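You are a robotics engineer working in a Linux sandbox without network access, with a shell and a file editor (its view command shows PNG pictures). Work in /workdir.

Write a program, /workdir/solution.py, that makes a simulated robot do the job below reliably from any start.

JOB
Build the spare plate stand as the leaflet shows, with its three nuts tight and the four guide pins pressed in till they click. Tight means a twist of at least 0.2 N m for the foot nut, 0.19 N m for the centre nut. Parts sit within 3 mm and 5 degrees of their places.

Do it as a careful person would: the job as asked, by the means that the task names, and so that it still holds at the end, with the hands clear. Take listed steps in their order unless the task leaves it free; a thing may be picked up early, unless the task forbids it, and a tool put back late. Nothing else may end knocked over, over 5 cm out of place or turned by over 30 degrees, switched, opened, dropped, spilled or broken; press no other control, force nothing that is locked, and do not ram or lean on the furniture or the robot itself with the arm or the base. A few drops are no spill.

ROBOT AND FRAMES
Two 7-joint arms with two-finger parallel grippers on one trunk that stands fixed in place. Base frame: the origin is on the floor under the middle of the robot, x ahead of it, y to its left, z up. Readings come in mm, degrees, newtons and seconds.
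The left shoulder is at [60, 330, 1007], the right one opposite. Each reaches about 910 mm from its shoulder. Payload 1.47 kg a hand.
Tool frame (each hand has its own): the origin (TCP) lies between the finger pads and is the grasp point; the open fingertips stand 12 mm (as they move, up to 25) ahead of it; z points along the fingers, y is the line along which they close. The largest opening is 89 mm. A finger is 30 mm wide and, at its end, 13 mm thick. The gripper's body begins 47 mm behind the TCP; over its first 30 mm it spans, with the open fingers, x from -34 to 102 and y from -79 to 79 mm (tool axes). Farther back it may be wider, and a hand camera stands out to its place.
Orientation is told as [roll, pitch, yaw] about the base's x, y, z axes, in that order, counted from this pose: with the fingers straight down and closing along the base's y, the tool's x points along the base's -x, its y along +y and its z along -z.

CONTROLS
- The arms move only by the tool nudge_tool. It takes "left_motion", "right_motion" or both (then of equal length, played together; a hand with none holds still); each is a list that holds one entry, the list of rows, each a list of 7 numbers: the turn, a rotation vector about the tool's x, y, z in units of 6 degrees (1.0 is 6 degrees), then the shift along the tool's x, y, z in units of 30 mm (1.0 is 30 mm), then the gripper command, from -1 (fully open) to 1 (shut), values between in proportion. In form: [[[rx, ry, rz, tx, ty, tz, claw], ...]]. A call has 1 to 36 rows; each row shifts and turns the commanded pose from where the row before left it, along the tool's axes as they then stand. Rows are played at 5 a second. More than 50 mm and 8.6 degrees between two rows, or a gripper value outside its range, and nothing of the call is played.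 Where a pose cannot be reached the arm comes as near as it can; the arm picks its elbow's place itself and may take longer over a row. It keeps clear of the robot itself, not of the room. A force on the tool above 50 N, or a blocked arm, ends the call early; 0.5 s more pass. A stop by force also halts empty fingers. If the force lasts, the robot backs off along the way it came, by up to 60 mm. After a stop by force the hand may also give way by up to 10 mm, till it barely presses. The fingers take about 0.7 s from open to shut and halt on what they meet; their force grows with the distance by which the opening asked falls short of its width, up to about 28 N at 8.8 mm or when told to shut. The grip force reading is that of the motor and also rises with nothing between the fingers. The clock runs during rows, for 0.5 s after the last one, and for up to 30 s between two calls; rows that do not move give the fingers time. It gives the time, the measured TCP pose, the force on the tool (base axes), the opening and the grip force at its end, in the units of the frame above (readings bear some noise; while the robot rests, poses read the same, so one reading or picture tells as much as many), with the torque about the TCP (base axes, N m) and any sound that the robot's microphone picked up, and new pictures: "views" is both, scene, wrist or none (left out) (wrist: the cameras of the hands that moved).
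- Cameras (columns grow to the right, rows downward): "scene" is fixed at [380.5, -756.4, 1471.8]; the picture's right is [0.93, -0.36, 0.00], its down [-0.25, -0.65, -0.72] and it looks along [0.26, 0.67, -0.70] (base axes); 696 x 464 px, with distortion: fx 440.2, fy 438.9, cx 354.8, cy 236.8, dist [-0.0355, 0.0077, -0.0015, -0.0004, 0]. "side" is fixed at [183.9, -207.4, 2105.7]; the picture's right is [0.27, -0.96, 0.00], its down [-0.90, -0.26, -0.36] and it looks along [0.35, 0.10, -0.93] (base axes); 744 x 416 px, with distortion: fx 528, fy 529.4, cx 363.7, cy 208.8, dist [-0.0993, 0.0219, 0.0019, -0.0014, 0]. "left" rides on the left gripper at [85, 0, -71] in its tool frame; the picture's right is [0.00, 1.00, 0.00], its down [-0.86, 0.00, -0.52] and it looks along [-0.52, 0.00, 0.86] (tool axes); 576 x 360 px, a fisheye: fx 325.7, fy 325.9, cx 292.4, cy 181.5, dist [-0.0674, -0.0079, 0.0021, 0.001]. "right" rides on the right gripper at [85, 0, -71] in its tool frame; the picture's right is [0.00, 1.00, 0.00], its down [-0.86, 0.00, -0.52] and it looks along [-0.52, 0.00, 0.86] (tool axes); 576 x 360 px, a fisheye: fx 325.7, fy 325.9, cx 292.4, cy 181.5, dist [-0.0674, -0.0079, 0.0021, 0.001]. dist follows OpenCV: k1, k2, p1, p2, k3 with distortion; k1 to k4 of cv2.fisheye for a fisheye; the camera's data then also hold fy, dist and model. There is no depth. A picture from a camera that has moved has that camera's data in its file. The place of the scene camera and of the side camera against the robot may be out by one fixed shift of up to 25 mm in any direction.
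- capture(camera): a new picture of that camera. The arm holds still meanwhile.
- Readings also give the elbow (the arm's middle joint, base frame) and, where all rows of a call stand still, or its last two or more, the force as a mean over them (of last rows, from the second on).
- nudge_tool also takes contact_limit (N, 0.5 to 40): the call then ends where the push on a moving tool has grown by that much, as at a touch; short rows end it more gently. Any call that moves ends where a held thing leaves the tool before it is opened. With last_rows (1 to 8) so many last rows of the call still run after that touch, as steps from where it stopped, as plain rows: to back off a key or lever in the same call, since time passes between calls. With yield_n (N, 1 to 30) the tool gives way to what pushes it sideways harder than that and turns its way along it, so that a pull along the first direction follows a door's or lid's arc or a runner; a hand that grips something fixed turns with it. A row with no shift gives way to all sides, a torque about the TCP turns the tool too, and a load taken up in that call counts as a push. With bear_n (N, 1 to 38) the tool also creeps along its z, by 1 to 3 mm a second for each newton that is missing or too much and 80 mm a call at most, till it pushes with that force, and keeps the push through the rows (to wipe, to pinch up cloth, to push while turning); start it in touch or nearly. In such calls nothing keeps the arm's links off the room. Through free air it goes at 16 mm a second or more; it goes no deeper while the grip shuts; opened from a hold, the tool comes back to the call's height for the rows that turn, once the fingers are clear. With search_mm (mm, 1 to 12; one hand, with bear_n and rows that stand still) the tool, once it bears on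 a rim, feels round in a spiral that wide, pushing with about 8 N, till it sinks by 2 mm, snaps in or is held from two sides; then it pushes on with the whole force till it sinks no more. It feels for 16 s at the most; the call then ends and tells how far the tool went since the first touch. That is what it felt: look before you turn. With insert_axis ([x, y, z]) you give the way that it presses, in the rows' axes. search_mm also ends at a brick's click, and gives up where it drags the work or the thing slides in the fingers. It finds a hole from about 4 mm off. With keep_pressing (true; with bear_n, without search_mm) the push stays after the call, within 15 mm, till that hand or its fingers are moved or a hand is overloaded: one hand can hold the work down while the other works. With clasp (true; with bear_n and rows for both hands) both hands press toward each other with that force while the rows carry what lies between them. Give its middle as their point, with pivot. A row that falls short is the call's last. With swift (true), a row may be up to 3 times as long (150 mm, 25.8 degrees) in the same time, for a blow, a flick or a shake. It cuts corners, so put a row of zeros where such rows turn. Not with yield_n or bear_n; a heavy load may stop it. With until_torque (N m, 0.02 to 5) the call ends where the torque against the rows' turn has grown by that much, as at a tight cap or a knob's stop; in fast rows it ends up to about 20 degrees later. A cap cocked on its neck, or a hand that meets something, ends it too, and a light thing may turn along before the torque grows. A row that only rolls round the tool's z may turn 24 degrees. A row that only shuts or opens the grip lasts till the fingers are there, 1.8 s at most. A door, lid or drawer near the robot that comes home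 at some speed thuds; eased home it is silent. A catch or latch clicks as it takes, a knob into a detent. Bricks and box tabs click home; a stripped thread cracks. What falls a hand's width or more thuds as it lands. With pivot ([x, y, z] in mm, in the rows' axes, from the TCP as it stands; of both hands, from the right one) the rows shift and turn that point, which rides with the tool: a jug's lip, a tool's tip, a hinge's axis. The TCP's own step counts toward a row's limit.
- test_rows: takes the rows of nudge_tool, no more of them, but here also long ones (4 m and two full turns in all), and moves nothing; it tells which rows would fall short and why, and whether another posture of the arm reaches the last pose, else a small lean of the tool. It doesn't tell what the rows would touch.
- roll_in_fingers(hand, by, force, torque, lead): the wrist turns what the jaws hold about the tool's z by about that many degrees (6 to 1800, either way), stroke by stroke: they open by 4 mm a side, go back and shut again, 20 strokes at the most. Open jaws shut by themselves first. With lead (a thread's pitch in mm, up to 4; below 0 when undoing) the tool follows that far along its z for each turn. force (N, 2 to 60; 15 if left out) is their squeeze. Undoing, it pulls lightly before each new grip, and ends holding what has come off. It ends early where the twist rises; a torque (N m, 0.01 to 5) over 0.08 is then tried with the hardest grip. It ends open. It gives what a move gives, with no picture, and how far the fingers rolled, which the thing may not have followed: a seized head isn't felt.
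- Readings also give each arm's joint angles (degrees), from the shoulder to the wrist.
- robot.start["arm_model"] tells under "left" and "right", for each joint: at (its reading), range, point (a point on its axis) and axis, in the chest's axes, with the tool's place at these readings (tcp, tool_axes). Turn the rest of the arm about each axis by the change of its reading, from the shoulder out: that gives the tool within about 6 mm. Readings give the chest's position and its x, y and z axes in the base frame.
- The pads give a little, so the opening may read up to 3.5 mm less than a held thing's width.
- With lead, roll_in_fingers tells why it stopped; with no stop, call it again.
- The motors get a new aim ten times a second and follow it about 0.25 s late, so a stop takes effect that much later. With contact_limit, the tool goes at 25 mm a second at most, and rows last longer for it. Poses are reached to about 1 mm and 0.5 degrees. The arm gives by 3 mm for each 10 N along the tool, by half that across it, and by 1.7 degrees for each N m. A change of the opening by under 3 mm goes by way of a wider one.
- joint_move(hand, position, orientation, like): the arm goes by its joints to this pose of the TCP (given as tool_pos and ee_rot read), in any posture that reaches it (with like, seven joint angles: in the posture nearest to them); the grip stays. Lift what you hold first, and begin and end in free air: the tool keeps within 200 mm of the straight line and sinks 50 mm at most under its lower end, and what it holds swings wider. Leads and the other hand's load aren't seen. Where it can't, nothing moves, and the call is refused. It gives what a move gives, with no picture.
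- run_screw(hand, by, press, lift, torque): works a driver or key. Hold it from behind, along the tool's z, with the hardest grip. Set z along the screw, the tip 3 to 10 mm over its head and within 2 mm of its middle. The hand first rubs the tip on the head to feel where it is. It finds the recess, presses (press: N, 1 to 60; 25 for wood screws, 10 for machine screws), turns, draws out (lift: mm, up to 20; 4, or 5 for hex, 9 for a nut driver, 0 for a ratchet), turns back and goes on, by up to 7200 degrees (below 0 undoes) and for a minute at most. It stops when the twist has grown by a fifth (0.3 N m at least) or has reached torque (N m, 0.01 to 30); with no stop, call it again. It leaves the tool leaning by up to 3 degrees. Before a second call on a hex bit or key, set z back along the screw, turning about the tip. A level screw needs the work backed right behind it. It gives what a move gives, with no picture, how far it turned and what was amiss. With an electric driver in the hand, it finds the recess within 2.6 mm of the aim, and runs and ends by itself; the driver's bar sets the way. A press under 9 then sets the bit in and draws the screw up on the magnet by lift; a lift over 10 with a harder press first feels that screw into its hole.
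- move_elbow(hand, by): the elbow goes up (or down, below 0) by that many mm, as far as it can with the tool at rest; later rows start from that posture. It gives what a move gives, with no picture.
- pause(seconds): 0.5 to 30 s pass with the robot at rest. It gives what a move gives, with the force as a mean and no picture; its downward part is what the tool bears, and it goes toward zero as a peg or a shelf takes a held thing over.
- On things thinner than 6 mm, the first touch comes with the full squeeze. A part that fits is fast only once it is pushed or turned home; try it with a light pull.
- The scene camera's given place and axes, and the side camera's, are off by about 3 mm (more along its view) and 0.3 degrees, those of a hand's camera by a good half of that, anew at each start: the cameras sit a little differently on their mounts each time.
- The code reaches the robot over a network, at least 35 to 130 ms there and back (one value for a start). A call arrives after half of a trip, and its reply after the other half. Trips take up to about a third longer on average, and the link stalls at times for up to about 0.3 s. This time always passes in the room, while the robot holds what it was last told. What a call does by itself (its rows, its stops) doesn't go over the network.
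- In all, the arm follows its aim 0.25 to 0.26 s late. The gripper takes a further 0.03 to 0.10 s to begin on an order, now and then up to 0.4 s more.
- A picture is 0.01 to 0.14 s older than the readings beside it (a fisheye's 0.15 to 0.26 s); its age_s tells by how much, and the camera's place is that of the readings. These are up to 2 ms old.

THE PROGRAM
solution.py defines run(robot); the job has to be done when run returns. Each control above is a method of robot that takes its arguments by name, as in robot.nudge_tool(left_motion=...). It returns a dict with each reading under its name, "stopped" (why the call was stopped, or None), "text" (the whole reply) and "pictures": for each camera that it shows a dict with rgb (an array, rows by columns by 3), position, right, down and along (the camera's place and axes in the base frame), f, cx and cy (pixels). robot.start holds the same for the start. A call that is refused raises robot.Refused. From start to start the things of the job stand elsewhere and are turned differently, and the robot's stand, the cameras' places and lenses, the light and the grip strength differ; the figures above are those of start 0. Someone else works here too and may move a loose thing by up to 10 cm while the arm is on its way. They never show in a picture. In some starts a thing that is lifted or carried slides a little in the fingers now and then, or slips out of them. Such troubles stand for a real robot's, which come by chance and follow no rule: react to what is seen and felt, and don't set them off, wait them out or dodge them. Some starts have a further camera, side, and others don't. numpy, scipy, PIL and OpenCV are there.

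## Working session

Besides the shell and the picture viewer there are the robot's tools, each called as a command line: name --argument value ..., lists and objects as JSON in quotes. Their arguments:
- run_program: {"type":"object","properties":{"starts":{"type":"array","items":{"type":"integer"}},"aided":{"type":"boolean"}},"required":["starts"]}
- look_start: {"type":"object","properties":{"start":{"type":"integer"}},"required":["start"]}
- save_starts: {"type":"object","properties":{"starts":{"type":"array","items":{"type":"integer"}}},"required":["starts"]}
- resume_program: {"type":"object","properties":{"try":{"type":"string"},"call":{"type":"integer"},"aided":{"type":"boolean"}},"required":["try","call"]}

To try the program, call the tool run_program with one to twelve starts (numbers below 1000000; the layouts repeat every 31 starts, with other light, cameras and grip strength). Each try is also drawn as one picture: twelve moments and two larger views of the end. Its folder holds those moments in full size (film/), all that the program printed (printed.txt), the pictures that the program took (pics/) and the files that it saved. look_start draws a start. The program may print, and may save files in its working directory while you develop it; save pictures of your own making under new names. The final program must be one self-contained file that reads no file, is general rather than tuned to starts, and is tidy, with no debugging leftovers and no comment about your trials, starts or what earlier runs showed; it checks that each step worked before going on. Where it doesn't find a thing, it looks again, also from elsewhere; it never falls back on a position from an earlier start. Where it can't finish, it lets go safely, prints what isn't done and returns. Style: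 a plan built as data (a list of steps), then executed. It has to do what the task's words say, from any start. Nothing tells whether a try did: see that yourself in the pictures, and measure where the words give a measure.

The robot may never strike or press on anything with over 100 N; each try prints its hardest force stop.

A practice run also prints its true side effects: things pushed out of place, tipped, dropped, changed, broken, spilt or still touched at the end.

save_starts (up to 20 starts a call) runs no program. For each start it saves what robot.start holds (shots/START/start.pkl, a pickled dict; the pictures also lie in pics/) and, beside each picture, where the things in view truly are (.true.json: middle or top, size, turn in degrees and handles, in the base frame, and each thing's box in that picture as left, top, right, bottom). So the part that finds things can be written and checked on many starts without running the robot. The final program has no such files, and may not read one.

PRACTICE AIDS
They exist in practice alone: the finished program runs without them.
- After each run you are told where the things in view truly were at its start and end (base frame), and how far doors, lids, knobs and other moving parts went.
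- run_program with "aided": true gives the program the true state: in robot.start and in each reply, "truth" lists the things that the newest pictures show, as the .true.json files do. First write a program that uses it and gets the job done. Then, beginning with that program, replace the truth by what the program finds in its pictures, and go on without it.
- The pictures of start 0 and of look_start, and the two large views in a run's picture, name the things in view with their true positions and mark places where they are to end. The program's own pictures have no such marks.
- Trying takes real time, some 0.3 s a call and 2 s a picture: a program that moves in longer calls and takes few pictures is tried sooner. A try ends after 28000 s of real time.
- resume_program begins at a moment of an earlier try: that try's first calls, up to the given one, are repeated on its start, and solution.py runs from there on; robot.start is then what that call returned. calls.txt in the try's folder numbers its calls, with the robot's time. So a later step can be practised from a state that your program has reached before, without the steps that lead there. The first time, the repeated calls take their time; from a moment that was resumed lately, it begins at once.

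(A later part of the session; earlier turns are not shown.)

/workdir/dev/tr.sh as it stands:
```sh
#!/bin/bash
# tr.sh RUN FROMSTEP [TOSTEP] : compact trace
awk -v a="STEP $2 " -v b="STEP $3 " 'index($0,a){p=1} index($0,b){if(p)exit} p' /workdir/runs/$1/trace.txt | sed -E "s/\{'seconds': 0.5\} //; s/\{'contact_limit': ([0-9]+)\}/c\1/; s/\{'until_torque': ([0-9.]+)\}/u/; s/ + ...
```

```bash
cd /workdir && W=230 dev/tr.sh 026_start13 8 11 | head -120
```

```text
 [398 857] STEP 8 put the slide in the column
 [398 857] plan fit left slide [676.1 47.71 740. 0. 0. -29.94] lean 0.0 cost 1.29 goal [526.88 24.5 834.03] cpu 0.04
399 862.8 r25 [283.8 -625.6 1117.6] [0.0 -0.2 127.3] F[-0.3 0.4 -0.6] T[0.02 0.03 0.01] w88.3 0.1 J[-8 -25 -34] 
400 863.9 move_ r {'by': 150} [283.6 -625.1 1117.5] [0.1 -0.1 127.3] F[-0.1 0.9 0.3] T[-0.02 -0.02 0.0] w88.3 0.1 J[-18 -23 -27] ['right hand out of reach approached as far as the arm can: row 1']
401 870.7 l27 [680.1 47.6 879.0] [-0.1 0.0 150.2] F[0.9 -0.1 0.5] T[-0.02 0.01 -0.02] w54.7 0.1 J[21 49 6] 
402 871.9 pause l [680.1 47.7 879.0] [-0.1 0.0 150.3] F[-0.5 -0.1 -0.2] T[-0.02 0.02 0.0] w54.7 0.1 J[21 49 6] 
 [403 872] fit still_there fit slide [676.07 47.74 740. 0. 0. -29.94] change [-0.03 0.03 0. 0. 0. -0. ] sup 0.88
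404 874.9 l2 c8 [675.1 50.0 849.6] [-0.1 0.0 150.3] F[-0.2 0.1 -0.5] T[0.0 -0.02 0.01] w54.7 0.0 J[21 49 6] 
405 876.6 l2 c8 [674.6 46.9 825.0] [-0.1 -0.1 149.8] F[0.4 0.0 0.1] T[0.0 0.0 -0.01] w54.7 0.2 J[21 51 6] 
406 877.7 pause l [674.7 46.9 825.1] [-0.1 0.0 149.8] F[-0.9 0.6 0.9] T[0.01 -0.03 0.03] w54.7 0.1 J[21 51 6] 
 [407 878] fit still_there fit slide [676.13 47.75 740. 0. 0. -29.84] change [0.05 0.01 0. 0. 0. 0.11] sup 0.86
408 879.1 l1 [675.8 46.5 820.5] [0.3 -0.1 150.1] F[0.0 -0.5 0.6] T[0.03 0.0 -0.01] w54.7 0.0 J[21 51 6] 
409 880.0 l1 [676.5 47.7 820.3] [-0.2 0.0 150.1] F[0.7 0.0 -0.7] T[-0.02 0.0 0.0] w54.7 0.1 J[21 51 6] 
410 881.7 l1 [676.5 47.8 820.4] [-0.2 0.0 150.1] F[0.2 0.0 0.0] T[0.0 -0.03 0.05] w42.9 28.0 J[21 51 6] 
411 882.9 pause l [676.5 47.8 820.4] [-0.2 0.0 150.1] F[0.0 -0.3 -0.3] T[0.01 -0.01 -0.02] w42.9 28.3 J[21 51 6] 
 [412 883] fit carry_out take slide [676.25 47.93 740. 0.07 0.2 -29.88] change [-0.13 -0.26 -0. -0.01 0.24 0.02] sup 0.86
413 884.5 l3 [675.5 48.9 845.5] [-0.2 -0.1 150.1] F[1.6 0.4 -2.9] T[-0.01 -0.01 0.01] w42.9 27.9 J[21 49 6] 
414 887.2 l14 [610.5 37.1 1023.1] [-0.2 0.3 123.8] F[0.0 0.2 0.9] T[0.07 -0.08 -0.03] w0.0 22.6 J[21 32 11] STOP row 10 (left): the held thing left the tool ['heard: thud']
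put the slide in the column: the part slipped out of the left hand
415 888.1 l1 [611.3 38.6 1021.1] [-0.2 0.1 124.0] F[0.3 -0.7 -0.3] T[-0.01 -0.03 0.03] w0.0 23.0 J[21 32 11] 
 [415 888] DROP slide [611.21 38.71 940.7 0.07 0.1 -55.98]
416 889.1 l1 [612.8 37.7 1039.7] [-0.2 0.1 124.0] F[0.3 -0.3 -0.2] T[-0.01 -0.02 -0.02] w0.0 22.9 J[21 33 11] 
 [416 889] STEP 8 put the slide in the column
417 892.8 l15 [634.8 54.2 940.6] [0.0 11.9 -147.9] F[0.7 1.2 -0.6] T[-0.01 0.03 -0.02] w88.7 0.0 J[32 30 -4] 
418 894.0 pause l [634.7 54.0 940.2] [-0.1 11.9 -148.0] F[0.5 -0.1 -0.6] T[0.01 -0.01 -0.03] w88.7 0.1 J[32 30 -4] 
420 897.1 l10 [576.8 54.8 937.6] [-0.2 30.9 152.1] F[0.0 0.0 -0.4] T[0.02 -0.04 0.0] w88.7 0.1 J[21 8 7] 
421 898.2 pause l [576.9 54.6 937.6] [-0.1 30.9 152.2] F[-0.3 0.5 0.1] T[-0.01 0.01 0.03] w88.7 0.2 J[21 8 7] 
423 901.2 l10 [611.4 13.3 940.6] [-0.2 12.2 92.0] F[0.3 -1.0 0.6] T[-0.01 0.01 -0.01] w88.7 0.1 J[12 30 19] 
424 902.4 pause l [611.4 13.1 940.6] [-0.3 12.3 92.1] F[0.3 0.5 -0.5] T[0.0 0.02 0.03] w88.7 0.1 J[12 30 19] 
 [425 902] fit examine confirm slide [527.36 24.57 833.86 0.06 -0.02 90.86] change [0.47 0.07 -0.17 0.02 0.06 -0.02] sup 0.57
 [425 902] confirm slide 0.57 0.58 [nan 0.89 0.49]
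 [425 902] STEP 9 bring far parts nearer
 [425 902] STEP 10 lay the carrier on the slide
 [425 902] plan fit left carrier [467.78 -184.11 746.98 -0.32 -5.63 9.84] lean 18.0 cost 3.07 goal [527.36 24.57 902.03] cpu 0.63
426 909.4 l19 [462.8 -184.2 834.0] [0.1 23.6 -170.0] F[0.7 -0.3 -0.5] T[-0.01 0.0 0.01] w53.8 0.0 J[58 38 0] 
427 910.6 pause l [463.1 -184.0 834.2] [0.2 23.6 -170.0] F[0.3 0.2 -0.8] T[0.0 -0.02 0.0] w53.9 0.1 J[58 38 0] 
 [428 911] fit still_there fit carrier [468.03 -184.18 747.15 -0.18 -5.67 9.82] change [0.25 -0.07 0.17 0.15 -0.01 0. ] sup 0.93
429 912.8 l2 c8 [463.0 -184.6 806.3] [0.2 23.7 -170.0] F[-0.2 0.3 0.5] T[-0.01 -0.01 -0.01] w54.0 0.1 J[58 41 -1] 
430 914.5 l2 c8 [463.3 -184.0 779.6] [0.2 23.7 -170.5] F[0.5 -0.1 0.2] T[0.05 -0.01 0.01] w54.0 0.1 J[58 43 -2] 
431 915.6 pause l [463.1 -183.8 779.3] [0.2 23.7 -170.5] F[0.0 -0.1 0.0] T[0.01 0.0 0.0] w54.0 0.2 J[58 43 -2] 
 [432 916] fit still_there fit carrier [468.07 -184.22 747.02 -0.06 -5.78 9.71] change [0.03 -0.04 -0.13 0.13 -0.1 -0.1 ] sup 0.95
433 916.9 l1 [465.2 -185.9 775.5] [0.3 23.7 -169.9] F[0.5 0.6 0.7] T[-0.01 0.01 0.0] w53.8 0.0 J[59 44 -2] 
434 917.8 l1 [462.8 -185.1 774.3] [-0.2 23.4 -170.7] F[0.6 0.0 -0.5] T[-0.03 -0.01 -0.04] w53.8 0.1 J[58 44 -2] 
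435 919.5 l1 [462.6 -185.4 774.4] [-0.4 23.7 -170.6] F[-0.2 0.0 -0.7] T[0.03 0.01 0.01] w47.9 27.9 J[59 44 -2] 
436 920.6 pause l [462.6 -185.4 774.4] [-0.4 23.7 -170.6] F[0.1 0.6 -0.3] T[0.02 -0.01 -0.02] w47.9 28.0 J[59 44 -2] 
 [437 921] fit carry_out take carrier [468.02 -184.38 747.2 0.3 -5.76 9.57] change [-0.06 -0.08 0.19 -0.07 0.01 0.04] sup 0.95
438 922.3 l3 [461.8 -184.7 799.6] [-0.5 23.6 -170.6] F[0.6 -0.5 -3.6] T[-0.02 0.05 -0.02] w47.9 28.0 J[59 42 -1] 
439 927.4 l21 [529.2 26.5 974.7] [-0.4 18.4 90.5] F[0.0 -0.4 -3.5] T[0.0 0.0 -0.01] w47.9 27.5 J[20 10 8] 
440 928.5 pause l [529.0 26.4 974.7] [-0.4 18.4 90.5] F[0.1 1.0 -2.6] T[0.0 0.01 -0.02] w47.9 27.6 J[20 10 8] 
 [441 928] load carrier change [-0.22 0.22 -1.28 0.11 -0.01 -0.07] sup 0.92 mid [528.9 23.27 954.33] ([529.0 23.0 955.0] 91.0 0)
 [441 928] stand 0.0 [0. 0. 0. -0. 0. -0.]
lay the carrier on the slide: the stand is not where it was
442 930.1 l1 [528.4 26.5 973.0] [-0.3 18.4 90.5] F[0.1 1.0 -3.1] T[0.0 0.01 -0.04] w47.9 27.9 J[20 10 8] 
443 931.0 l1 [528.4 26.4 972.9] [-0.3 18.4 90.5] F[-0.5 0.6 -3.1] T[-0.04 0.0 -0.03] w47.9 27.9 J[20 10 8] 
444 932.0 l2 [528.2 27.8 987.1] [-0.4 18.4 90.5] F[-0.7 -0.5 -3.3] T[0.03 0.0 0.0] w47.9 27.6 J[20 9 8] 
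445 936.5 l19 [461.4 -184.8 819.5] [-0.7 23.5 -170.6] F[0.2 -0.8 -3.2] T[-0.01 0.03 0.04] w47.9 27.9 J[60 40 -3] 
446 937.6 pause l [461.0 -184.5 819.2] [-0.8 23.4 -170.6] F[0.2 -0.6 -3.2] T[0.02 0.02 0.01] w47.9 28.2 J[60 40 -3] 
 [447 938] load carrier change [0.01 -0.07 -0.78 0.05 -0.07 -0.03] sup 0.95 mid [465.45 -183.48 799.66] ([466.0 -183.0 800.0] -170.0 5)
448 939.6 l2 c8 [463.4 -186.3 796.6] [-0.4 23.6 -170.5] F[0.1 -0.3 -3.0] T[0.0 0.02 0.03] w47.9 28.3 J[60 42 -4] 
449 940.8 l1 c8 [461.8 -184.8 783.1] [-0.7 24.0 -170.6] F[-0.2 -0.2 -3.6] T[-0.01 0.02 0.03] w47.9 27.9 J[61 43 -4] 
450 942.5 l4 c4 [463.5 -187.0 774.9] [-0.4 24.1 -170.5] F[-0.5 0.2 -2.5] T[0.0 -0.04 -0.03] w47.9 27.5 J[61 44 -4] STOP row 4 (left): contact; the commanded pose now lies on the row's line as far along as the tool got 
451 943.3 l1 [462.8 -186.0 775.1] [-0.4 24.1 -170.4] F[0.5 0.1 -2.8] T[-0.03 -0.02 -0.01] w47.9 27.8 J[61 44 -4] 
452 944.4 l1 [462.9 -186.1 775.2] [-0.4 24.0 -170.9] F[0.4 -0.2 1.0] T[0.01 0.01 0.01] w54.2 0.1 J[61 44 -4] 
453 945.4 l2 [462.3 -185.7 805.0] [-0.4 24.0 -170.9] F[-0.1 0.2 0.1] T[-0.03 0.0 -0.01] w54.2 0.0 J[61 41 -4] 
454 946.6 pause l [462.4 -185.8 804.6] [-0.4 24.0 -170.9] F[-0.4 0.6 -0.2] T[-0.03 0.02 0.0] w54.2 0.1 J[61 41 -4] 
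 [455 947] fit still_there fit carrier [468.37 -185.08 747.11 0.25 -5.79 9.71] change [0.35 -0.71 -0.09 -0.05 -0.04 0.13] sup 0.93
456 951.0 l16 [492.5 106.7 1033.0] [0.2 30.9 -179.7] F[0.2 -0.1 0.8] T[0.04 0.01 0.01] w89.0 0.1 J[44 -16 -11] 
457 952.2 pause l [492.5 106.6 1033.1] [0.2 30.9 -179.6] F[0.3 0.8 0.9] T[0.04 -0.01 0.0] w89.0 0.0 J[45 -16 -11] 
459 955.1 l6 [489.9 -56.1 1036.0] [-0.2 31.1 179.7] F[0.3 1.3 0.0] T[-0.01 -0.03 0.03] w89.0 0.1 J[50 4 0] 
460 956.3 pause l [489.8 -56.1 1036.0] [-0.2 31.1 179.7] F[0.5 -0.8 0.3] T[0.02 -0.01 0.03] w89.0 0.0 J[50 4 0] 
 [461 956] discover find_stand 2 ['base'] -> base [527. 25. 740. 0. 0. 91.] cpu 1.2
 [461 956] STEP 10 lay the carrier on the slide
 [461 956] plan fit left carrier [468.37 -185.08 747.11 0.25 -5.79 9.71] lean 10.0 cost 2.71 goal [526.89 25.6 902.03] cpu 0.41
462 967.3 l29 [487.0 -182.0 837.7] [0.0 4.3 9.9] F[0.1 -0.9 -0.1] T[0.01 0.02 0.0] w60.0 0.0 J[42 50 12] 
463 968.4 pause l [487.0 -182.0 837.7] [0.1 4.3 9.9] F[0.1 -0.1 0.0] T[0.02 0.01 0.04] w60.0 0.0 J[42 50 12] 
 [464 968] fit still_there fit carrier [468.68 -184.95 746.85 0.21 -5.39 9.73] change [0.31 0.13 -0.26 -0.11 0.39 0.02] sup 0.85
 [464 968] fit still_there fit carrier [468.72 -184.95 746.79 0.2 -5.24 9.74] change [0.35 0.14 -0.32 -0.15 0.54 0.02] sup 0.85
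465 970.7 l2 c8 [486.4 -182.7 807.3] [0.4 4.6 10.0] F[-0.4 -0.6 -0.5] T[0.0 -0.03 0.0] w60.0 0.0 J[42 53 12] 
466 972.4 l2 c8 [484.7 -181.6 783.1] [0.5 4.6 9.5] F[-0.8 -0.4 -0.5] T[0.04 -0.01 0.01] w60.0 0.0 J[42 54 12] 
467 973.5 pause l [484.8 -181.8 783.6] [0.4 4.6 9.4] F[0.2 -0.4 0.1] T[-0.01 0.02 -0.04] w60.0 0.0 J[42 54 12] 
 [468 974] fit still_there fit carrier [468.57 -184.72 747.1 0.21 -5.5 9.75] change [-0.11 0.23 0.24 0.02 -0.11 0.02] sup 0.93
469 974.8 l1 [485.9 -181.7 778.4] [-0.3 4.7 9.9] F[-0.3 -0.1 0.5] T[-0.02 -0.04 -0.01] w60.0 0.1 J[41 54 12] 
470 976.5 l1 [485.9 -181.8 778.4] [-0.3 4.7 9.9] F[0.5 0.0 -0.8] T[0.0 -0.01 -0.02] w47.7 27.9 J[41 54 12] 
471 977.7 pause l [485.9 -181.8 778.4] [-0.3 4.7 9.9] F[-0.1 0.7 0.4] T[0.02 -0.01 0.03] w47.7 27.6 J[41 54 12] 
 [472 978] fit carry_out take carrier [468.58 -184.76 747.08 -0.19 -5.53 9.7 ] change [-0.04 0.23 -0.02 0.11 -0.01 -0.24] sup 0.96
473 979.3 l3 [487.1 -181.7 802.2] [-0.1 4.6 9.9] F[-1.0 1.0 -3.9] T[0.01 -0.04 0.04] w47.7 28.3 J[41 52 12] 
474 983.7 l18 [526.5 46.4 977.2] [-0.1 10.0 91.0] F[-0.1 -0.1 -3.0] T[0.03 0.02 0.0] w47.7 27.4 J[28 10 0] 
475 984.9 pause l [526.4 46.0 977.3] [-0.1 9.9 90.9] F[0.2 -0.3 -2.8] T[0.04 0.0 0.0] w47.7 27.7 J[28 10 0] 
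 [476 985] load carrier change [0.22 0.33 0.07 0.13 -0.04 -0.01] sup 0.93 mid [526.23 25.82 956.27] ([527.0 26.0 956.0] -89.0 0)
 [476 985] stand 0.0 [0. 0. 0. 0. 0. -0.]
lay the carrier on the slide: the stand is not where it was
477 986.5 l1 [525.6 44.9 974.7] [-0.1 9.9 90.9] F[-0.1 0.6 -3.7] T[0.05 0.0 0.0] w47.7 28.0 J[28 10 0] 
478 987.3 l1 [525.8 45.0 974.9] [-0.1 10.0 90.9] F[0.2 0.2 -3.0] T[0.06 0.01 0.02] w47.7 27.7 J[28 10 0] 
479 988.4 l2 [525.2 45.6 989.7] [-0.1 9.9 90.9] F[0.1 0.7 -3.3] T[0.08 0.03 0.0] w47.7 28.3 J[28 10 0] 
480 992.6 l16 [485.3 -184.7 825.0] [-0.8 4.8 10.0] F[0.2 0.1 -2.7] T[0.06 -0.06 0.01] w47.7 28.1 J[41 50 12] 
481 993.7 pause l [485.3 -184.8 825.3] [-0.8 4.8 10.0] F[0.3 0.9 -3.6] T[0.02 -0.04 0.01] w47.7 27.9 J[42 50 12] 
 [482 994] load carrier change [0.04 0.03 -0.18 0.09 -0.05 0.02] sup 0.95 mid [467.19 -188.09 802.29] ([467.0 -188.0 803.0] -170.0 6)
483 995.9 l2 c8 [486.6 -182.7 800.7] [-0.4 4.5 10.0] F[-0.6 -0.4 -3.6] T[0.05 -0.08 0.01] w47.7 27.7 J[42 52 12] 
484 997.1 l1 c8 [487.0 -181.1 787.7] [-0.3 5.0 10.0] F[0.6 -1.2 -3.2] T[0.01 -0.06 0.02] w47.7 28.1 J[41 54 12] 
485 998.7 l4 c4 [487.0 -180.7 778.4] [-0.3 4.9 9.5] F[-0.3 0.0 -2.9] T[-0.01 -0.05 0.0] w47.7 28.4 J[41 54 12] STOP row 4 (left): contact; the commanded pose now lies on the row's line as far along as the tool got 
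486 999.5 l1 [487.1 -180.7 778.4] [-0.3 5.0 9.5] F[-0.2 0.4 -1.1] T[0.0 -0.06 0.0] w47.7 28.0 J[41 54 12] 
487 1000.6 l1 [487.0 -180.9 777.4] [-0.3 5.0 9.5] F[0.4 0.5 -0.7] T[0.07 0.01 -0.01] w59.7 0.1 J[41 54 12] 
488 1001.6 l2 [485.6 -180.5 808.6] [-0.3 5.0 9.5] F[-0.5 0.1 0.5] T[0.03 -0.03 0.02] w59.7 0.1 J[41 52 13] 
489 1002.8 pause l [485.7 -180.7 808.6] [-0.3 5.0 9.5] F[-0.1 -0.5 1.2] T[0.02 0.02 -0.02] w59.7 0.1 J[41 52 13] 
 [490 1003] fit still_there fit carrier [469.69 -183.32 747.15 -0.07 -5.4 9.29] change [1.11 1.44 0.07 0.1 0.14 -0.4 ] sup 0.9
491 1009.8 l30 [490.9 105.1 1035.5] [0.1 31.2 -179.7] F[-0.1 0.3 0.0] T[0.0 0.02 0.02] w88.9 0.2 J[16 -17 16] 
492 1011.0 pause l [491.1 105.3 1035.3] [0.0 31.1 -179.8] F[-0.5 0.7 -0.1] T[-0.02 0.03 0.02] w88.9 0.0 J[16 -17 16] 
494 1013.6 l5 [489.6 -52.1 1036.3] [0.0 31.1 -179.8] F[-0.2 -0.1 -0.4] T[0.0 -0.04 0.02] w88.9 0.1 J[20 4 30] 
495 1014.8 pause l [489.4 -52.2 1036.3] [-0.1 31.1 -179.8] F[0.0 -0.4 0.2] T[-0.01 0.01 0.01] w88.9 0.0 J[20 4 30] 
 [496 1015] discover find_stand 2 ['base'] -> base [527. 25. 740. 0. 0. 91.] cpu 1.11
 [496 1015] STEP 10 lay the carrier on the slide
 [496 1015] plan fit right carrier [469.69 -183.32 747.15 -0.07 -5.4 9.29] lean 0.0 cost 3.45 goal [526.82 25.63 902.03] cpu 0.52
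497 1024.8 l23 [282.8 619.7 1116.2] [-0.1 -0.2 -127.3] F[-0.3 0.2 -0.3] T[0.0 0.01 0.03] w88.9 0.0 J[-4 -28 -36] 
498 1025.9 move_ l {'by': 150} [282.2 619.0 1115.7] [-0.1 -0.2 -127.4] F[0.3 0.3 0.0] T[0.02 -0.03 -0.03] w88.9 0.1 J[-14 -25 -29] ['left hand out of reach approached as far as the arm can: row 1']
499 1031.1 r22 [447.5 -188.5 829.4] [-0.1 5.2 -171.0] F[-0.1 -0.1 0.5] T[0.01 0.04 -0.02] w53.7 0.2 J[9 0 11] 
500 1032.2 pause r [447.5 -188.7 829.6] [-0.1 5.3 -171.0] F[0.3 -0.4 0.1] T[0.0 0.01 0.01] w53.7 0.0 J[9 0 11] 
 [501 1032] fit still_there fit carrier [469.26 -184.03 746.98 -0.04 -5.69 9.39] change [-0.43 -0.71 -0.17 0.07 -0.28 0.1 ] sup 0.96
502 1034.5 r2 c8 [448.7 -188.2 800.5] [0.3 5.6 -170.5] F[-0.4 0.0 -1.0] T[0.0 0.0 0.01] w53.7 0.0 J[9 4 11] 
503 1036.2 r2 c8 [448.3 -186.3 771.8] [0.0 5.9 -170.5] F[-0.3 0.3 0.6] T[0.01 -0.04 -0.02] w53.7 0.0 J[10 10 10] 
504 1037.3 pause r [448.2 -186.3 772.0] [0.0 5.9 -170.5] F[-0.2 -0.4 -0.1] T[-0.01 -0.01 -0.02] w53.7 0.0 J[10 10 10] 
```

```bash
cd /workdir && for s in 4 7 12 13 19 29; do echo == $s; grep "\] stand \|STEP" runs/026_start$s/trace.txt | sed -E 's/.*STEP ([0-9]+).*/|\1:/; s/.*stand ([0-9.]+) \[ *([-0-9.]+) +([-0-9.]+) .*/\1(\2,\3)/' | tr '\n' ' '; echo; done; cat dev/vv.py
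```

```text
== 4
|0: |1: |2: 1.0(-0.33,0.04) 1.0(0.13,-0.13) |3: |4: 0.75(4.29,-0.62) 0.8(-4.42,0.16) |5: 0.79(-0.28,0.06) 0.83(0.22,0.69) |6: 0.84(0.35,-0.71) 0.89(-0.62,0.04) |7: 0.85(-0.8,0.62) 0.86(0.06,0.25) |8: 0.94(-0.01,-0.28) 0.93(-0.,0.5) 0.47(3.66,-0.86) 
== 7
|0: |1: |2: 0.98(-0.21,-0.38) 1.0(-0.2,0.24) |3: |4: 0.79(-0.03,-0.2) 0.86(-0.07,0.06) |5: 0.84(0.15,0.25) 0.95(0.91,0.78) |6: 0.77(-1.24,0.2) 0.77(-0.45,-0.09) |7: 0.86(0.25,-0.26) 0.89(0.28,0.18) |8: 0.97(0.28,0.04) 0.98(-0.47,0.19) |9: |10: 0.86(9.15,1.97) 0.86(-8.23,-1.69) |11: 0.88(-1.06,-0.54) 0.88(-0.12,-0.01) |12: 0.76(0.22,-0.27) 0.76(0.58,-0.35) |13: 0.88(-0.32,-0.34) 0.87(0.06,0.06) |14: 0.89(-0.1,0.49) 0.9(0.06,-0.13) |15: 0.86(0.47,1.17) 0.85(0.13,-0.03) |16: 0.85(0.21,-0.18) 0.82(-0.08,0.28) |17: 0.79(0.38,0.56) 0.78(-0.06,0.22) |18: 0.82(0.55,0.77) 0.86(-0.64,-0.34) |19: 0.89(0.66,-0.3) |20: 
== 12
|0: |1: |2: 1.0(-0.51,-0.19) 1.0(-0.09,0.06) |3: |4: 0.79(0.47,-0.28) 0.86(0.33,0.14) |5: 0.81(-0.23,0.03) 0.82(0.33,0.68) |6: 0.89(0.36,0.29) 0.85(0.14,-0.45) |7: 0.81(-1.04,0.14) 0.9(-0.11,0.33) |8: 0.89(0.21,0.15) 0.92(-0.56,0.06) |9: |10: 0.82(-0.81,-0.08) 0.75(-0.04,0.15) |11: 0.82(-0.03,-0.48) 0.83(-0.16,0.17) |12: 0.74(-0.05,0.32) 0.75(0.31,-0.67) |13: 0.88(-0.31,0.22) 0.87(0.38,0.42) |14: 0.84(0.68,-0.09) 0.88(-0.08,0.33) |15: 0.77(0.1,0.05) 0.71(0.05,0.14) |16: 0.87(0.21,0.09) 0.86(0.69,0.43) |17: 0.69(0.19,-0.25) 0.66(0.05,-0.19) |18: 0.77(0.49,0.9) 0.76(0.94,0.92) |19: 0.8(-0.04,-0.51) |20: 
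== 13
|0: |1: |2: 1.0(-0.32,0.04) 1.0(0.2,-0.09) |3: |4: 0.78(0.8,-0.06) 0.79(0.13,0.22) |5: 0.84(-1.03,-0.19) 0.84(0.15,2.05) |6: 0.85(0.73,0.08) 0.8(0.03,0.11) |7: 0.89(-1.26,-0.62) 0.91(0.22,0.12) |8: |8: |9: |10: 0.0(0.,0.) |10: 0.0(0.,0.) |10: 0.0(0.,0.) |10: 0.9(-0.83,0.05) 0.95(-0.62,0.14) |10: |10: |10: |10: 
== 19
|0: |1: |2: 1.0(0.,0.08) 1.0(-0.,0.12) |3: |4: 0.76(-0.73,-0.49) 0.8(0.27,0.34) |5: 0.88(1.14,0.04) 0.88(0.02,0.19) |6: 0.77(-0.41,0.1) 0.82(-4.94,0.31) 0.8(-0.64,0.15) 0.78(0.15,0.03) 0.75(0.03,0.12) 0.81(5.54,-0.17) |7: 0.83(-0.69,-0.01) 0.89(-0.43,0.18) |8: 0.94(-0.15,0.45) 0.94(-0.69,-0.08) |9: |10: 0.86(-0.53,0.21) 0.86(-0.2,-0.25) |11: 0.77(-0.09,-0.16) 0.81(-0.26,-0.43) |12: 0.82(-0.35,0.29) 0.77(0.44,-0.13) |13: 0.82(0.73,-0.68) 0.8(-0.14,0.31) |14: 0.77(-0.55,-0.07) 0.81(0.17,-0.38) |15: 0.82(0.32,0.1) 0.8(0.43,0.4) |16: 0.81(0.38,1.27) 0.81(0.88,0.51) |17: 0.68(0.24,-0.19) 0.65(-0.05,0.12) 0.71(0.17,0.02) 0.68(-0.24,0.56) 0.74(0.24,0.06) 0.72(0.3,0.02) 0.75(0.12,-0.14) |17: 0.7(-0.14,-0.57) 0.64(0.05,-0.23) |18: 0.81(0.94,0.75) 0.82(0.76,0.36) |19: 0.88(0.5,-0.63) |20: 
== 29
|0: |1: |2: 1.0(-0.38,-0.41) 1.0(0.17,0.06) |3: |4: 0.8(-0.02,0.34) 0.84(0.05,0.13) |5: 0.86(0.27,-0.18) 0.87(0.04,0.79) |6: 0.84(-0.29,-0.4) 0.88(0.1,-0.6) |7: 0.76(-0.66,-0.07) 0.88(0.08,-0.78) |8: 0.95(0.18,0.67) 0.95(-0.23,-0.15) |9: |10: 0.0(0.,0.) |10: 0.0(-0.,0.) |10: 0.0(0.,-0.) |10: 1.0(0.,1.04) 1.0(0.,-0.09) |11: 0.85(0.25,-0.22) 0.86(-0.18,-0.12) |12: 0.81(0.19,-0.81) 0.78(-0.18,-0.09) |13: 0.9(0.29,0.35) 0.88(-0.08,-0.15) |14: 0.88(0.29,0.41) 0.84(-0.2,0.) |15: 0.78(0.03,-0.69) 0.78(-0.38,-0.2) |16: 0.83(-0.33,-0.39) 0.85(-0.02,-0.51) |17: 0.79(0.28,0.22) 0.74(0.05,-0.14) |18: 0.8(-0.6,-0.28) 0.8(-0.56,0.03) |19: 0.79(0.68,-0.04) |20: 
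UPTO='g'; exec(open('/workdir/dev/vt.py').read().split('def fingers')[0])
exec('names='+open('/workdir/dev/vt.py').read().split('\nnames=')[1])
KINDS={k.name:k for k in list(globals().values()) if isinstance(k,Kind)}
def logs(run):
    L=pickle.load(open(f'/workdir/runs/{run}/views.pkl','rb'))
    return {e['call']:e for e in L}
def view_of(e):
    pic=dict(e['pic'],rgb=cv2.imdecode(e['pic']['rgb'],1))
    return View(pic,fingers(e['width']).grown(1.5).at(e['pose']),e['mount'],e.get('offset',0))
def others_of(e,kind,P):
    return union(KINDS[n].solids.at(p) for n,p,l,ld in e['things'] if not (n==kind.name and norm(p[:3,3]-P[:3,3])<12) and not ld)
def six(P): return np.r_[P[:3,3],Rotation.from_matrix(P[:3,:3]).as_euler('xyz',degrees=True)]
if __name__=='__main__' and len(sys.argv)>2:
    L=logs(sys.argv[1]); ims=[]
    for c in sys.argv[2:]:
        e=L[int(c)]; v=view_of(e)
        full=cv2.imdecode(e['pic']['rgb'],1)[...,::-1]; full=cv2.copyMakeBorder(cv2.resize(full,(420,262)),0,158,0,0,0); cv2.putText(full,c+' '+e['by'],(5,290),0,.6,(255,255,255)); ims.append(full)
        for n,p0,P,s,who in e.get('fits',[])[:3]:
            im=overlay(v,KINDS[n],P,420,others_of(e,KINDS[n],P)); cv2.putText(im,f'{c} {who} {s:.2f}',(5,18),0,.6,(0,255,255)); ims.append(im)
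    sheet(ims,4)
```

```bash
cd /workdir && W=210 dev/tr.sh 026_start19 17 18 | grep -v "pause\|stand 0" | sed -n 1,110p | cut -c1-175; grep -h "confirm [a-z]" runs/026*/trace.txt | grep -v " fit " | sed -E 's/.*confirm //' | sort | awk '{printf "%s; ", $0}'
```

```text
 [714 1410] STEP 17 press in guide pin 3
 [714 1410] plan fit right guide pin [623.44 -466.98 740. 0. 0. 0. ] lean 0.0 cost 0.23 goal [478.04 -136.75 904.4 ] cpu 0.32
715 1415.2 r19 [614.0 -462.4 839.9] [-0.1 -0.1 165.1] F[0.0 -1.2 1.4] T[0.0 -0.03 0.01] w25.5 0.1 J[-1 28 -14] 
 [717 1416] fit still_there fit guide pin [623.26 -467.2 740. 0. 0. 0. ] change [-0.18 -0.22 0. 0. 0. 0. ] sup 1.0
718 1418.4 r3 c8 [615.9 -465.8 808.3] [-0.1 -0.1 165.1] F[0.2 0.0 0.5] T[-0.01 0.02 0.0] w25.5 0.1 J[-2 31 -13] 
719 1420.0 r2 c8 [614.4 -465.7 781.5] [-0.1 0.3 165.1] F[-0.5 0.4 0.2] T[0.01 0.01 0.03] w25.5 0.0 J[-2 34 -13] 
 [721 1421] fit still_there fit guide pin [623.27 -467.59 740. 0. 0. 0. ] change [0.01 -0.39 0. 0. 0. 0. ] sup 0.96
722 1422.1 r1 [615.7 -465.1 779.0] [0.3 -0.2 164.7] F[0.6 0.7 1.0] T[0.0 0.02 0.0] w25.5 0.0 J[-2 34 -13] 
723 1423.1 r1 [615.3 -464.8 778.7] [0.2 -0.2 164.7] F[0.1 0.2 0.1] T[0.05 0.0 0.01] w13.9 22.9 J[-2 34 -13] 
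 [725 1424] fit carry_out take guide pin [623.28 -467.27 739.97 -0.17 0.14 -0.3 ] change [-0.13 -0.19 -0.03 0.02 0.09 0. ] sup 0.9
726 1425.5 r3 [616.1 -465.1 804.1] [0.2 -0.1 164.7] F[-0.3 0.3 0.1] T[0.0 -0.02 -0.02] w13.9 22.6 J[-2 32 -13] 
727 1429.2 r15 [470.1 -139.3 970.3] [0.1 -0.1 -165.3] F[0.5 -0.2 -0.6] T[0.03 0.03 0.04] w13.9 22.7 J[20 -3 5] 
 [729 1430] load guide pin change [-0.04 -0.03 -0.11 -0.01 0.02 0.01] sup 0.86 mid [477.93 -136.82 950.87] ([478.0 -136.0 951.0] -169.0 0)
 [729 1430] fit take_aim sight_stand carrier [528.66 -74.89 902.41 -0. -0. 89.44] change [0.07 -0.11 0.01 0. 0. 0.17] sup 0.93
730 1433.7 r1 [469.8 -137.2 961.3] [0.0 -0.1 -165.3] F[-0.7 0.6 -1.0] T[-0.03 0.0 0.0] w13.9 22.9 J[20 -3 5] 
 [732 1435] load guide pin change [6. -0.02 -6.47 -0.03 -9.01 -0.01] sup 0.81 mid [475.13 -136.5 935.18] ([478.0 -135.0 942.0] -169.0 0)
 [732 1435] fit take_aim sight_stand carrier [528.59 -74.99 902.45 0. -0. 89.34] change [0.05 -0.06 0.05 0. 0. 0.2 ] sup 0.95
733 1438.9 r2 [467.5 -138.8 961.2] [0.1 8.8 -165.7] F[-0.2 0.5 -0.1] T[0.02 -0.01 -0.03] w13.9 22.9 J[20 -9 5] 
734 1439.6 r1 [469.2 -137.7 961.1] [0.2 8.8 -165.7] F[-1.1 0.0 -0.6] T[0.01 0.02 -0.02] w13.9 23.2 J[20 -9 5] 
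735 1440.4 r1 [468.5 -139.2 960.9] [-0.3 9.0 -165.8] F[0.1 -0.6 0.4] T[0.03 0.02 0.02] w13.9 22.4 J[20 -9 5] 
736 1441.8 r4 c4 [469.2 -138.8 956.6] [-0.3 9.0 -165.8] F[0.3 -0.4 1.3] T[0.0 0.03 -0.02] w13.9 23.2 J[20 -9 5] STOP row 4 (right): contact; the commanded pose now lies on the
 [736 1442] height 7.81
737 1444.0 r8 {'bear_n': 7 'yield_n': 1 'insert_axis': [-0.1564 0.0052 0.9877]} [469.2 -138.7 956.3] [-0.3 9.6 -165.8] F[-1.1 -0.3 6.3] T[0.06 -0.11 0.0] w13.9 22.8 J[20 -9 5]
 [737 1444] height bear 7.6
738 1446.2 r8 {'bear_n': 16 'yield_n': 1 'insert_axis': [-0.1668 0.0052 0.986]} [465.3 -140.0 946.5] [0.0 9.6 -165.7] F[-1.9 0.0 7.3] T[0.05 -0.04 0.01] w13.9 23.1 J[20 -9 5] 
 [738 1446] pressed 16 -2.2 0
739 1448.3 r8 {'bear_n': 24 'yield_n': 1 'insert_axis': [-0.1668 -0.0 0.986]} [460.1 -141.2 936.9] [-0.2 11.2 -165.5] F[-4.1 -1.1 15.7] T[-0.01 -0.08 0.02] w13.6 22.6 J[20 -10
 [739 1448] pressed 24 -11.52 0
740 1449.1 r1 [459.6 -141.4 937.1] [-0.1 11.3 -165.5] F[-0.4 0.4 8.9] T[0.02 -0.08 0.02] w13.6 22.7 J[20 -11 6] 
741 1450.3 r3 [457.3 -143.4 959.0] [0.0 10.3 -165.4] F[-0.8 0.1 -0.1] T[0.03 0.01 0.0] w13.6 22.6 J[20 -12 5] 
742 1451.0 r1 [468.7 -139.9 967.2] [0.3 8.9 -165.8] F[0.2 0.0 -0.9] T[0.01 0.01 0.0] w13.6 22.3 J[20 -10 6] 
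 [744 1452] load guide pin change [-0.02 -0.09 -0.98 -0. 0.01 0.02] sup 0.67 mid [477.91 -137.89 941.48] ([476.0 -138.0 955.0] -180.0 45)
 [744 1452] fit take_aim sight_stand carrier [528.66 -74.9 902.49 0. -0.01 89.87] change [0.09 -0.08 0.04 0. 0. 0.14] sup 0.99
745 1456.0 r1 [470.3 -137.4 961.2] [0.0 8.6 -165.4] F[-1.0 0.7 0.2] T[0.01 0.04 -0.04] w13.6 23.1 J[20 -8 5] 
746 1456.8 r1 [468.9 -138.5 960.9] [-0.1 9.1 -164.9] F[0.4 0.4 0.1] T[0.03 0.02 -0.01] w13.6 23.0 J[20 -9 5] 
747 1457.6 r1 [469.0 -138.1 962.3] [-0.1 9.0 -164.9] F[0.3 0.6 0.0] T[-0.02 -0.02 0.01] w13.6 23.2 J[20 -9 5] 
748 1459.1 r4 c4 [469.8 -139.2 956.5] [0.0 9.0 -165.3] F[-0.8 -0.4 0.6] T[-0.03 -0.02 0.0] w13.6 23.0 J[20 -9 5] STOP row 4 (right): contact; the commanded pose now lies on th
 [748 1459] height 6.69
749 1461.3 r8 {'bear_n': 7 'yield_n': 1 'insert_axis': [-0.1564 -0.0 0.9877]} [470.0 -139.0 956.2] [0.0 9.8 -165.3] F[-0.5 -0.8 6.9] T[0.03 -0.08 0.02] w13.6 23.3 J[20 -9 5] 
 [749 1461] height bear 6.52
750 1463.5 r8 {'bear_n': 16 'yield_n': 1 'insert_axis': [-0.1702 -0.0 0.9854]} [469.6 -139.2 955.7] [0.1 10.9 -165.2] F[-1.7 -0.9 15.1] T[0.03 -0.24 0.02] w13.6 22.7 J[20 -10 
 [750 1464] pressed 16 6.21 0
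751 1465.7 r8 {'bear_n': 24 'yield_n': 1 'insert_axis': [-0.1891 -0.0017 0.982]} [464.6 -141.1 937.1] [0.5 9.5 -165.5] F[-1.2 -1.3 20.7] T[-0.2 -0.03 -0.06] w13.6 22.9 J[20 -8
 [751 1466] pressed 24 -12.63 0
752 1466.5 r1 [462.8 -141.8 937.1] [0.4 9.1 -165.2] F[1.6 3.2 10.1] T[-0.07 -0.09 0.05] w13.6 22.7 J[20 -9 6] 
753 1467.7 r3 [459.9 -141.9 958.6] [0.4 8.4 -165.3] F[0.0 0.4 -0.2] T[0.01 0.02 -0.01] w13.6 23.0 J[20 -10 6] 
754 1468.5 r1 [470.0 -139.6 967.7] [0.0 8.5 -165.4] F[-0.6 -0.3 -0.8] T[0.0 0.0 -0.01] w13.6 23.1 J[20 -9 6] 
 [756 1470] load guide pin change [14.6 -0. -5.99 -0.04 -25.48 -0.08] sup 0.82 mid [472.8 -139.24 934.98] ([474.0 -138.0 953.0] 119.0 87)
 [756 1470] fit take_aim sight_stand carrier [528.39 -75.25 902.53 0. -0.01 89.52] change [0.29 -0.12 0.03 0. 0. 0.16] sup 0.95
757 1474.0 r4 [460.0 -140.4 964.3] [0.3 34.8 -165.0] F[0.0 0.7 -0.3] T[-0.02 -0.04 0.0] w13.6 23.0 J[15 -23 11] 
758 1474.8 r1 [460.2 -141.3 964.5] [0.0 34.3 -165.2] F[-0.2 -0.2 -0.1] T[0.0 -0.01 -0.02] w13.6 22.4 J[16 -23 10] 
759 1476.2 r4 c4 [460.2 -141.8 953.2] [0.0 34.3 -165.7] F[-0.1 -0.3 -0.2] T[-0.02 0.0 0.04] w13.6 22.5 J[14 -22 12] 
 [759 1476] height 0.64
760 1478.3 r8 {'bear_n': 16 'yield_n': 1 'insert_axis': [-0.5635 -0.0 0.8261]} [459.1 -142.0 937.8] [0.5 35.2 -165.5] F[-2.6 0.5 12.8] T[-0.09 -0.03 -0.05] w13.6 22.7 J[10 -20
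 [760 1478] pressed 16 -14.49 0
761 1480.7 r8 {'bear_n': 24 'yield_n': 1 'insert_axis': [-0.5764 -0.0071 0.8171]} [454.0 -142.9 934.0] [1.6 35.9 -164.8] F[-4.7 -1.3 22.4] T[-0.17 -0.2 -0.03] w13.6 22.6 J[8 -
 [761 1481] pressed 24 -18.07 0
762 1481.5 r1 [451.0 -143.3 932.0] [1.3 35.1 -165.4] F[-2.6 0.0 10.5] T[-0.08 -0.14 0.02] w13.6 23.1 J[9 -21 17] 
763 1482.8 r4 [451.1 -145.3 962.5] [1.2 34.3 -165.4] F[-0.6 0.6 0.3] T[-0.02 -0.02 0.0] w13.6 22.5 J[14 -25 13] 
764 1483.6 r1 [461.8 -141.6 970.0] [0.4 34.2 -165.1] F[0.6 -0.2 -0.9] T[0.0 0.01 -0.02] w13.6 22.7 J[16 -23 11] 
 [766 1485] load guide pin change [-0.08 -0.23 -6.49 -0.07 1.05 0.09] sup 0.82 mid [477.7 -137.99 934.65] ([471.0 -139.0 958.0] 38.0 113)
 [766 1485] fit take_aim sight_stand carrier [528.31 -75.13 902.54 0. -0.01 89.78] change [-0.02 -0.12 0.01 0. 0. 0.17] sup 0.94
767 1488.2 r1 [463.1 -139.7 970.5] [-0.1 33.6 -165.3] F[-0.7 0.9 -0.9] T[0.02 0.0 -0.02] w13.6 22.7 J[16 -23 10] 
768 1488.9 r1 [463.9 -140.7 971.4] [0.4 33.3 -165.1] F[0.5 0.3 0.7] T[0.03 -0.03 -0.04] w13.6 23.5 J[16 -23 10] 
769 1490.3 r4 c4 [463.9 -139.7 961.0] [0.4 33.3 -165.0] F[0.0 -0.2 -0.4] T[0.03 0.0 0.01] w13.6 22.6 J[15 -22 11] 
 [769 1490] height 1.67
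770 1492.5 r8 {'bear_n': 16 'yield_n': 1 'insert_axis': [-0.549 -0.0058 0.8358]} [463.8 -139.2 941.1] [0.8 33.8 -165.1] F[-1.2 -0.4 14.6] T[-0.23 -0.04 -0.04] w13.6 22.9 J[12 
 [770 1492] pressed 16 -18.09 0
771 1494.6 r8 {'bear_n': 24 'yield_n': 1 'insert_axis': [-0.5563 -0.0116 0.8309]} [462.4 -138.8 940.3] [1.5 34.6 -164.8] F[-2.3 -0.5 24.0] T[-0.24 -0.08 -0.08] w13.6 23.1 J[10
 [771 1495] pressed 24 -18.66 0
772 1495.4 r1 [458.3 -141.1 937.7] [1.3 33.8 -164.8] F[-2.6 0.9 11.3] T[-0.08 -0.1 -0.02] w13.6 23.2 J[11 -20 15] 
773 1496.8 r4 [457.8 -142.4 969.0] [1.1 33.1 -165.0] F[-1.1 -0.5 -0.3] T[-0.01 -0.01 -0.01] w13.6 22.9 J[15 -24 11] 
774 1497.5 r1 [462.5 -141.1 975.2] [0.7 33.3 -164.6] F[0.3 0.1 -0.2] T[0.01 0.02 0.0] w13.6 22.9 J[16 -24 10] 
 [776 1499] load guide pin change [-0.28 -0.15 0.32 -0.03 0.26 0.06] sup 0.78 mid [478.34 -137.77 939.91] ([472.0 -139.0 963.0] 39.0 112)
 [776 1499] fit take_aim sight_stand carrier [528.29 -75.02 902.56 0. -0.01 89.44] change [-0. -0.2 0.02 0. 0. 0.16] sup 0.98
777 1503.1 r1 [462.9 -141.3 971.4] [0.3 32.9 -165.4] F[0.1 -0.3 -0.9] T[0.03 0.01 0.03] w13.6 22.8 J[16 -23 10] 
778 1504.5 r4 c4 [463.3 -141.0 961.7] [0.0 33.1 -165.9] F[0.5 0.3 0.3] T[0.02 -0.01 0.0] w13.6 23.2 J[15 -22 11] 
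 [778 1504] height 2.61
779 1506.6 r8 {'bear_n': 16 'yield_n': 1 'insert_axis': [-0.5461 -0.0 0.8377]} [462.4 -140.9 940.2] [0.2 33.7 -165.8] F[-1.5 -2.1 14.7] T[-0.21 -0.01 -0.04] w13.6 22.7 J[12 -1
 [779 1507] pressed 16 -18.72 0
780 1508.8 r8 {'bear_n': 24 'yield_n': 1 'insert_axis': [-0.5548 -0.0029 0.8319]} [457.3 -142.1 936.3] [0.7 34.3 -165.5] F[-4.8 0.0 21.8] T[-0.17 -0.09 -0.07] w13.6 22.6 J[11 
 [780 1509] pressed 24 -22.45 0
781 1509.6 r1 [454.0 -142.9 934.8] [0.6 33.6 -165.9] F[-2.6 -0.1 9.2] T[-0.02 -0.08 0.05] w13.6 22.6 J[11 -20 15] 
782 1511.2 r5 [454.6 -143.9 968.4] [0.3 32.8 -165.9] F[-0.7 0.7 0.8] T[0.0 -0.01 0.0] w13.6 22.8 J[16 -25 11] 
783 1512.0 r1 [462.5 -140.1 975.3] [0.5 33.0 -165.3] F[0.2 0.6 0.1] T[0.0 0.01 0.01] w13.6 22.3 J[16 -23 11] 
 [785 1513] load guide pin change [0.03 -0.06 0.99 -0.01 0. 0.01] sup 0.76 mid [478.1 -136.44 941.25] ([472.0 -138.0 964.0] 39.0 112)
 [785 1513] fit take_aim sight_stand carrier [528.48 -75.07 902.58 0.01 -0.01 89.6 ] change [0.04 -0.16 0.02 0. 0. 0.17] sup 0.98
786 1517.9 r1 [461.5 -139.8 969.8] [-0.2 33.0 -165.7] F[-0.3 -0.4 -0.9] T[0.01 0.0 0.01] w13.6 22.8 J[16 -23 10] 
787 1518.7 r1 [462.6 -140.2 970.8] [0.6 33.1 -164.8] F[-0.1 0.1 0.1] T[-0.01 -0.02 0.0] w13.6 22.8 J[16 -23 10] 
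788 1519.5 r1 [461.9 -137.8 970.6] [0.6 33.1 -165.3] F[-0.2 -0.7 0.9] T[0.01 0.0 -0.02] w13.6 22.6 J[15 -23 12] 
789 1520.8 r4 c4 [462.4 -140.4 960.9] [-0.2 33.0 -165.8] F[-0.1 -0.5 -0.2] T[0.0 -0.02 0.0] w13.6 22.9 J[16 -22 11] 
 [789 1521] height 2.76
790 1523.0 r8 {'bear_n': 16 'yield_n': 1 'insert_axis': [-0.5446 0.0029 0.8387]} [462.1 -140.5 939.9] [0.6 33.6 -165.6] F[-0.7 -2.0 13.2] T[-0.19 -0.01 -0.04] w13.6 22.8 J[12 
 [790 1523] pressed 16 -18.08 0
791 1525.2 r8 {'bear_n': 24 'yield_n': 1 'insert_axis': [-0.5534 -0.0087 0.8329]} [458.3 -142.1 936.8] [0.8 34.0 -165.5] F[-2.3 -2.0 23.2] T[-0.24 -0.13 0.0] w13.6 23.5 J[11 -
 [791 1525] pressed 24 -21.07 0
792 1525.9 r1 [454.5 -143.0 934.9] [0.7 33.2 -165.5] F[-1.1 0.3 9.7] T[-0.03 -0.06 -0.02] w13.6 22.8 J[12 -20 14] 
793 1527.5 r5 [454.5 -145.0 967.7] [0.6 32.5 -165.7] F[-0.3 -0.8 -0.1] T[-0.03 -0.01 -0.01] w13.6 22.9 J[16 -24 11] 
press in guide pin 3: the guide pin does not go into its place
794 1528.3 r1 [454.4 -145.1 967.2] [0.6 32.5 -165.7] F[-0.7 0.1 -0.5] T[0.02 0.0 0.01] w13.6 22.9 J[16 -24 11] 
795 1529.2 r2 [453.6 -146.3 982.2] [0.6 32.5 -165.7] F[-0.2 -0.5 0.2] T[-0.01 0.02 0.0] w13.6 22.8 J[17 -26 10] 
796 1532.7 r14 [610.4 -457.9 842.5] [0.4 33.1 165.0] F[-0.8 0.3 0.4] T[-0.04 -0.02 0.02] w13.6 22.9 J[-5 17 -8] 
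 [798 1534] load guide pin change [5.66 0.03 -0.57 0. -7.96 -0.01] sup 0.92 mid [622.88 -461.6 806.57] ([620.0 -461.0 831.0] 10.0 112)
799 1536.2 r2 c8 [605.6 -463.1 813.4] [0.7 41.0 165.1] F[0.0 -0.3 -0.8] T[0.01 -0.01 0.04] w13.6 22.9 J[-7 24 -6] 
800 1537.2 r1 c8 [605.4 -463.1 799.6] [0.7 41.0 165.1] F[0.6 0.0 0.7] T[0.0 0.01 0.02] w13.6 22.7 J[-8 26 -5] 
801 1538.4 r3 c4 [606.6 -463.3 788.6] [0.1 41.0 164.7] F[-0.9 0.1 -0.1] T[-0.02 0.02 0.0] w13.6 22.9 J[-9 29 -4] 
802 1539.4 r1 [606.4 -463.2 788.5] [0.1 41.0 164.7] F[0.6 0.5 0.8] T[0.0 0.01 -0.02] w26.3 0.0 J[-9 29 -4] 
803 1540.4 r2 [606.6 -462.2 816.8] [0.1 40.9 164.7] F[0.1 -0.4 0.4] T[0.0 -0.01 -0.05] w26.3 0.0 J[-8 23 -5] 
 [805 1541] fit still_there fit guide pin [623.28 -467.26 739.97 -0.17 0.14 -0.3 ] change [0. 0.01 -0. 0. 0. -0. ] sup 0.0
 [805 1541] fit still_there fit guide pin [623.17 -467.21 739.97 -0.17 0.14 -0.3 ] change [-0.11 0.06 -0. 0. 0. -0. ] sup 0.0
carrier 0.23 1.51 [0.68]; carrier 0.47 1.7 [0.83 0.82 0.78]; carrier 0.8 1.21 [0.85]; carrier 0.82 0.86 [0.85]; carrier 0.88 0.57 [0.86]; carrier 0.94 0.61 [0.92]; centre nut 0.0 0.0 [nan nan nan]; centre nut 0.82 0.96 [0.64]; centre nut 0.87 0.34 [0.73]; centre nut 0.89 0.11 [0.89]; centre nut 0.95 0.24 [0.89]; column 0.93 0.46 [0.51]; column 0.94 0.34 [0.57]; column 0.96 0.66 [0.53]; column 0.96 0.93 [0.52]; column 0.98 0.45 [0.5]; column 1.0 0.97 [0.52]; foot nut 0.64 0.51 [0.86]; foot nut 0.77 0.17 [1.]; foot nut 0.78 0.67 [1.]; foot nut 0.81 0.24 [0.98]; foot nut 0.82 0.35 [1.]; foot nut 0.83 0.24 [1.]; foot nut 0.84 0.65 [1.]; foot nut 0.85 0.48 [1.]; foot nut 0.86 0.14 [1.]; foot nut 0.86 0.15 [0.96]; foot nut 0.91 0.6 [0.84]; foot nut 0.93 0.38 [0.96]; guide pin 0.0 0.0 [nan nan nan]; guide pin 0.69 0.84 [0.89]; guide pin 0.88 0.49 [0.84];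 guide pin 0.9 0.54 [0.47 0.57 0.43]; guide pin 0.91 0.21 [0.63]; guide pin 0.91 0.37 [0.7]; guide pin 0.91 0.42 [0.79]; guide pin 0.91 0.52 [0.89]; guide pin 0.91 0.96 [0.76 0.81 0.74]; guide pin 0.92 0.37 [0.8  0.71 0.52]; guide pin 0.92 0.56 [0.68 0.57 0.57]; guide pin 0.93 0.17 [0.62 0.62 0.4 ]; guide pin 0.93 0.59 [0.76 0.57 0.58]; guide pin 0.93 1.09 [0.79 0.71 0.89]; guide pin 0.94 0.24 [0.74]; guide pin 0.94 0.33 [0.62 0.52 0.5 ]; guide pin 0.94 0.59 [0.68 0.71 0.9 ]; guide pin 0.94 1.04 [0.9]; guide pin 0.96 0.17 [0.57 0.57 0.45]; guide pin 0.96 0.36 [0.58 0.62 0.48]; guide pin 0.96 0.38 [0.57 0.52 0.45]; guide pin 0.96 0.58 [0.74 0.62 0.89]; guide pin 0.96 0.78 [0.76 0.62 0.68]; guide pin 0.97 0.45 [0.63]; guide pin 0.97 0.49 [0.85]; guide pin 0.97 0.56 [0.85]; guide pin 0.97 0.61 [0.8  0.62 0.85]; guide pin 0.97 0.76 [0.7]; guide pin 0.98 0.53 [0.71 0.62 0.56]; guide pin 1.0 0.33 [0.84]; guide pin 1.0 0.44 [0.89]; guide pin 1.0 0.57 [0.63]; guide pin 1.0 0.63 [0.85]; rail 0.75 0.91 [0.77 0.77 0.75]; rail 0.83 1.05 [0.76 0.75 0.82]; rail 0.84 1.07 [0.85 0.81 0.75]; rail 0.87 0.47 [0.78 0.83 0.7 ]; rail 0.89 0.82 [0.87 0.89 0.9 ]; rail 0.91 0.76 [0.8  0.87 0.77]; rail 0.92 0.85 [0.9  0.85 0.89]; rail 0.94 0.67 [0.88 0.82 0.86]; rail 0.95 0.48 [0.77]; rail 0.99 0.63 [0.72]; rail 1.0 0.22 [0.65]; rail 1.0 0.23 [0.64]; rail 1.0 0.34 [0.78]; rail 1.0 0.43 [0.75]; rail 1.0 0.51 [0.73]; rail 1.0 1.13 [0.78]; slide 0.0 0.0 [nan nan nan]; slide 0.57 0.58 [ nan 0.89 0.49]; slide 0.79 0.26 [0.93]; slide 0.84 0.35 [0.92]; slide 0.86 0.29 [0.88]; slide 0.91 0.9 [0.87]; 
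```

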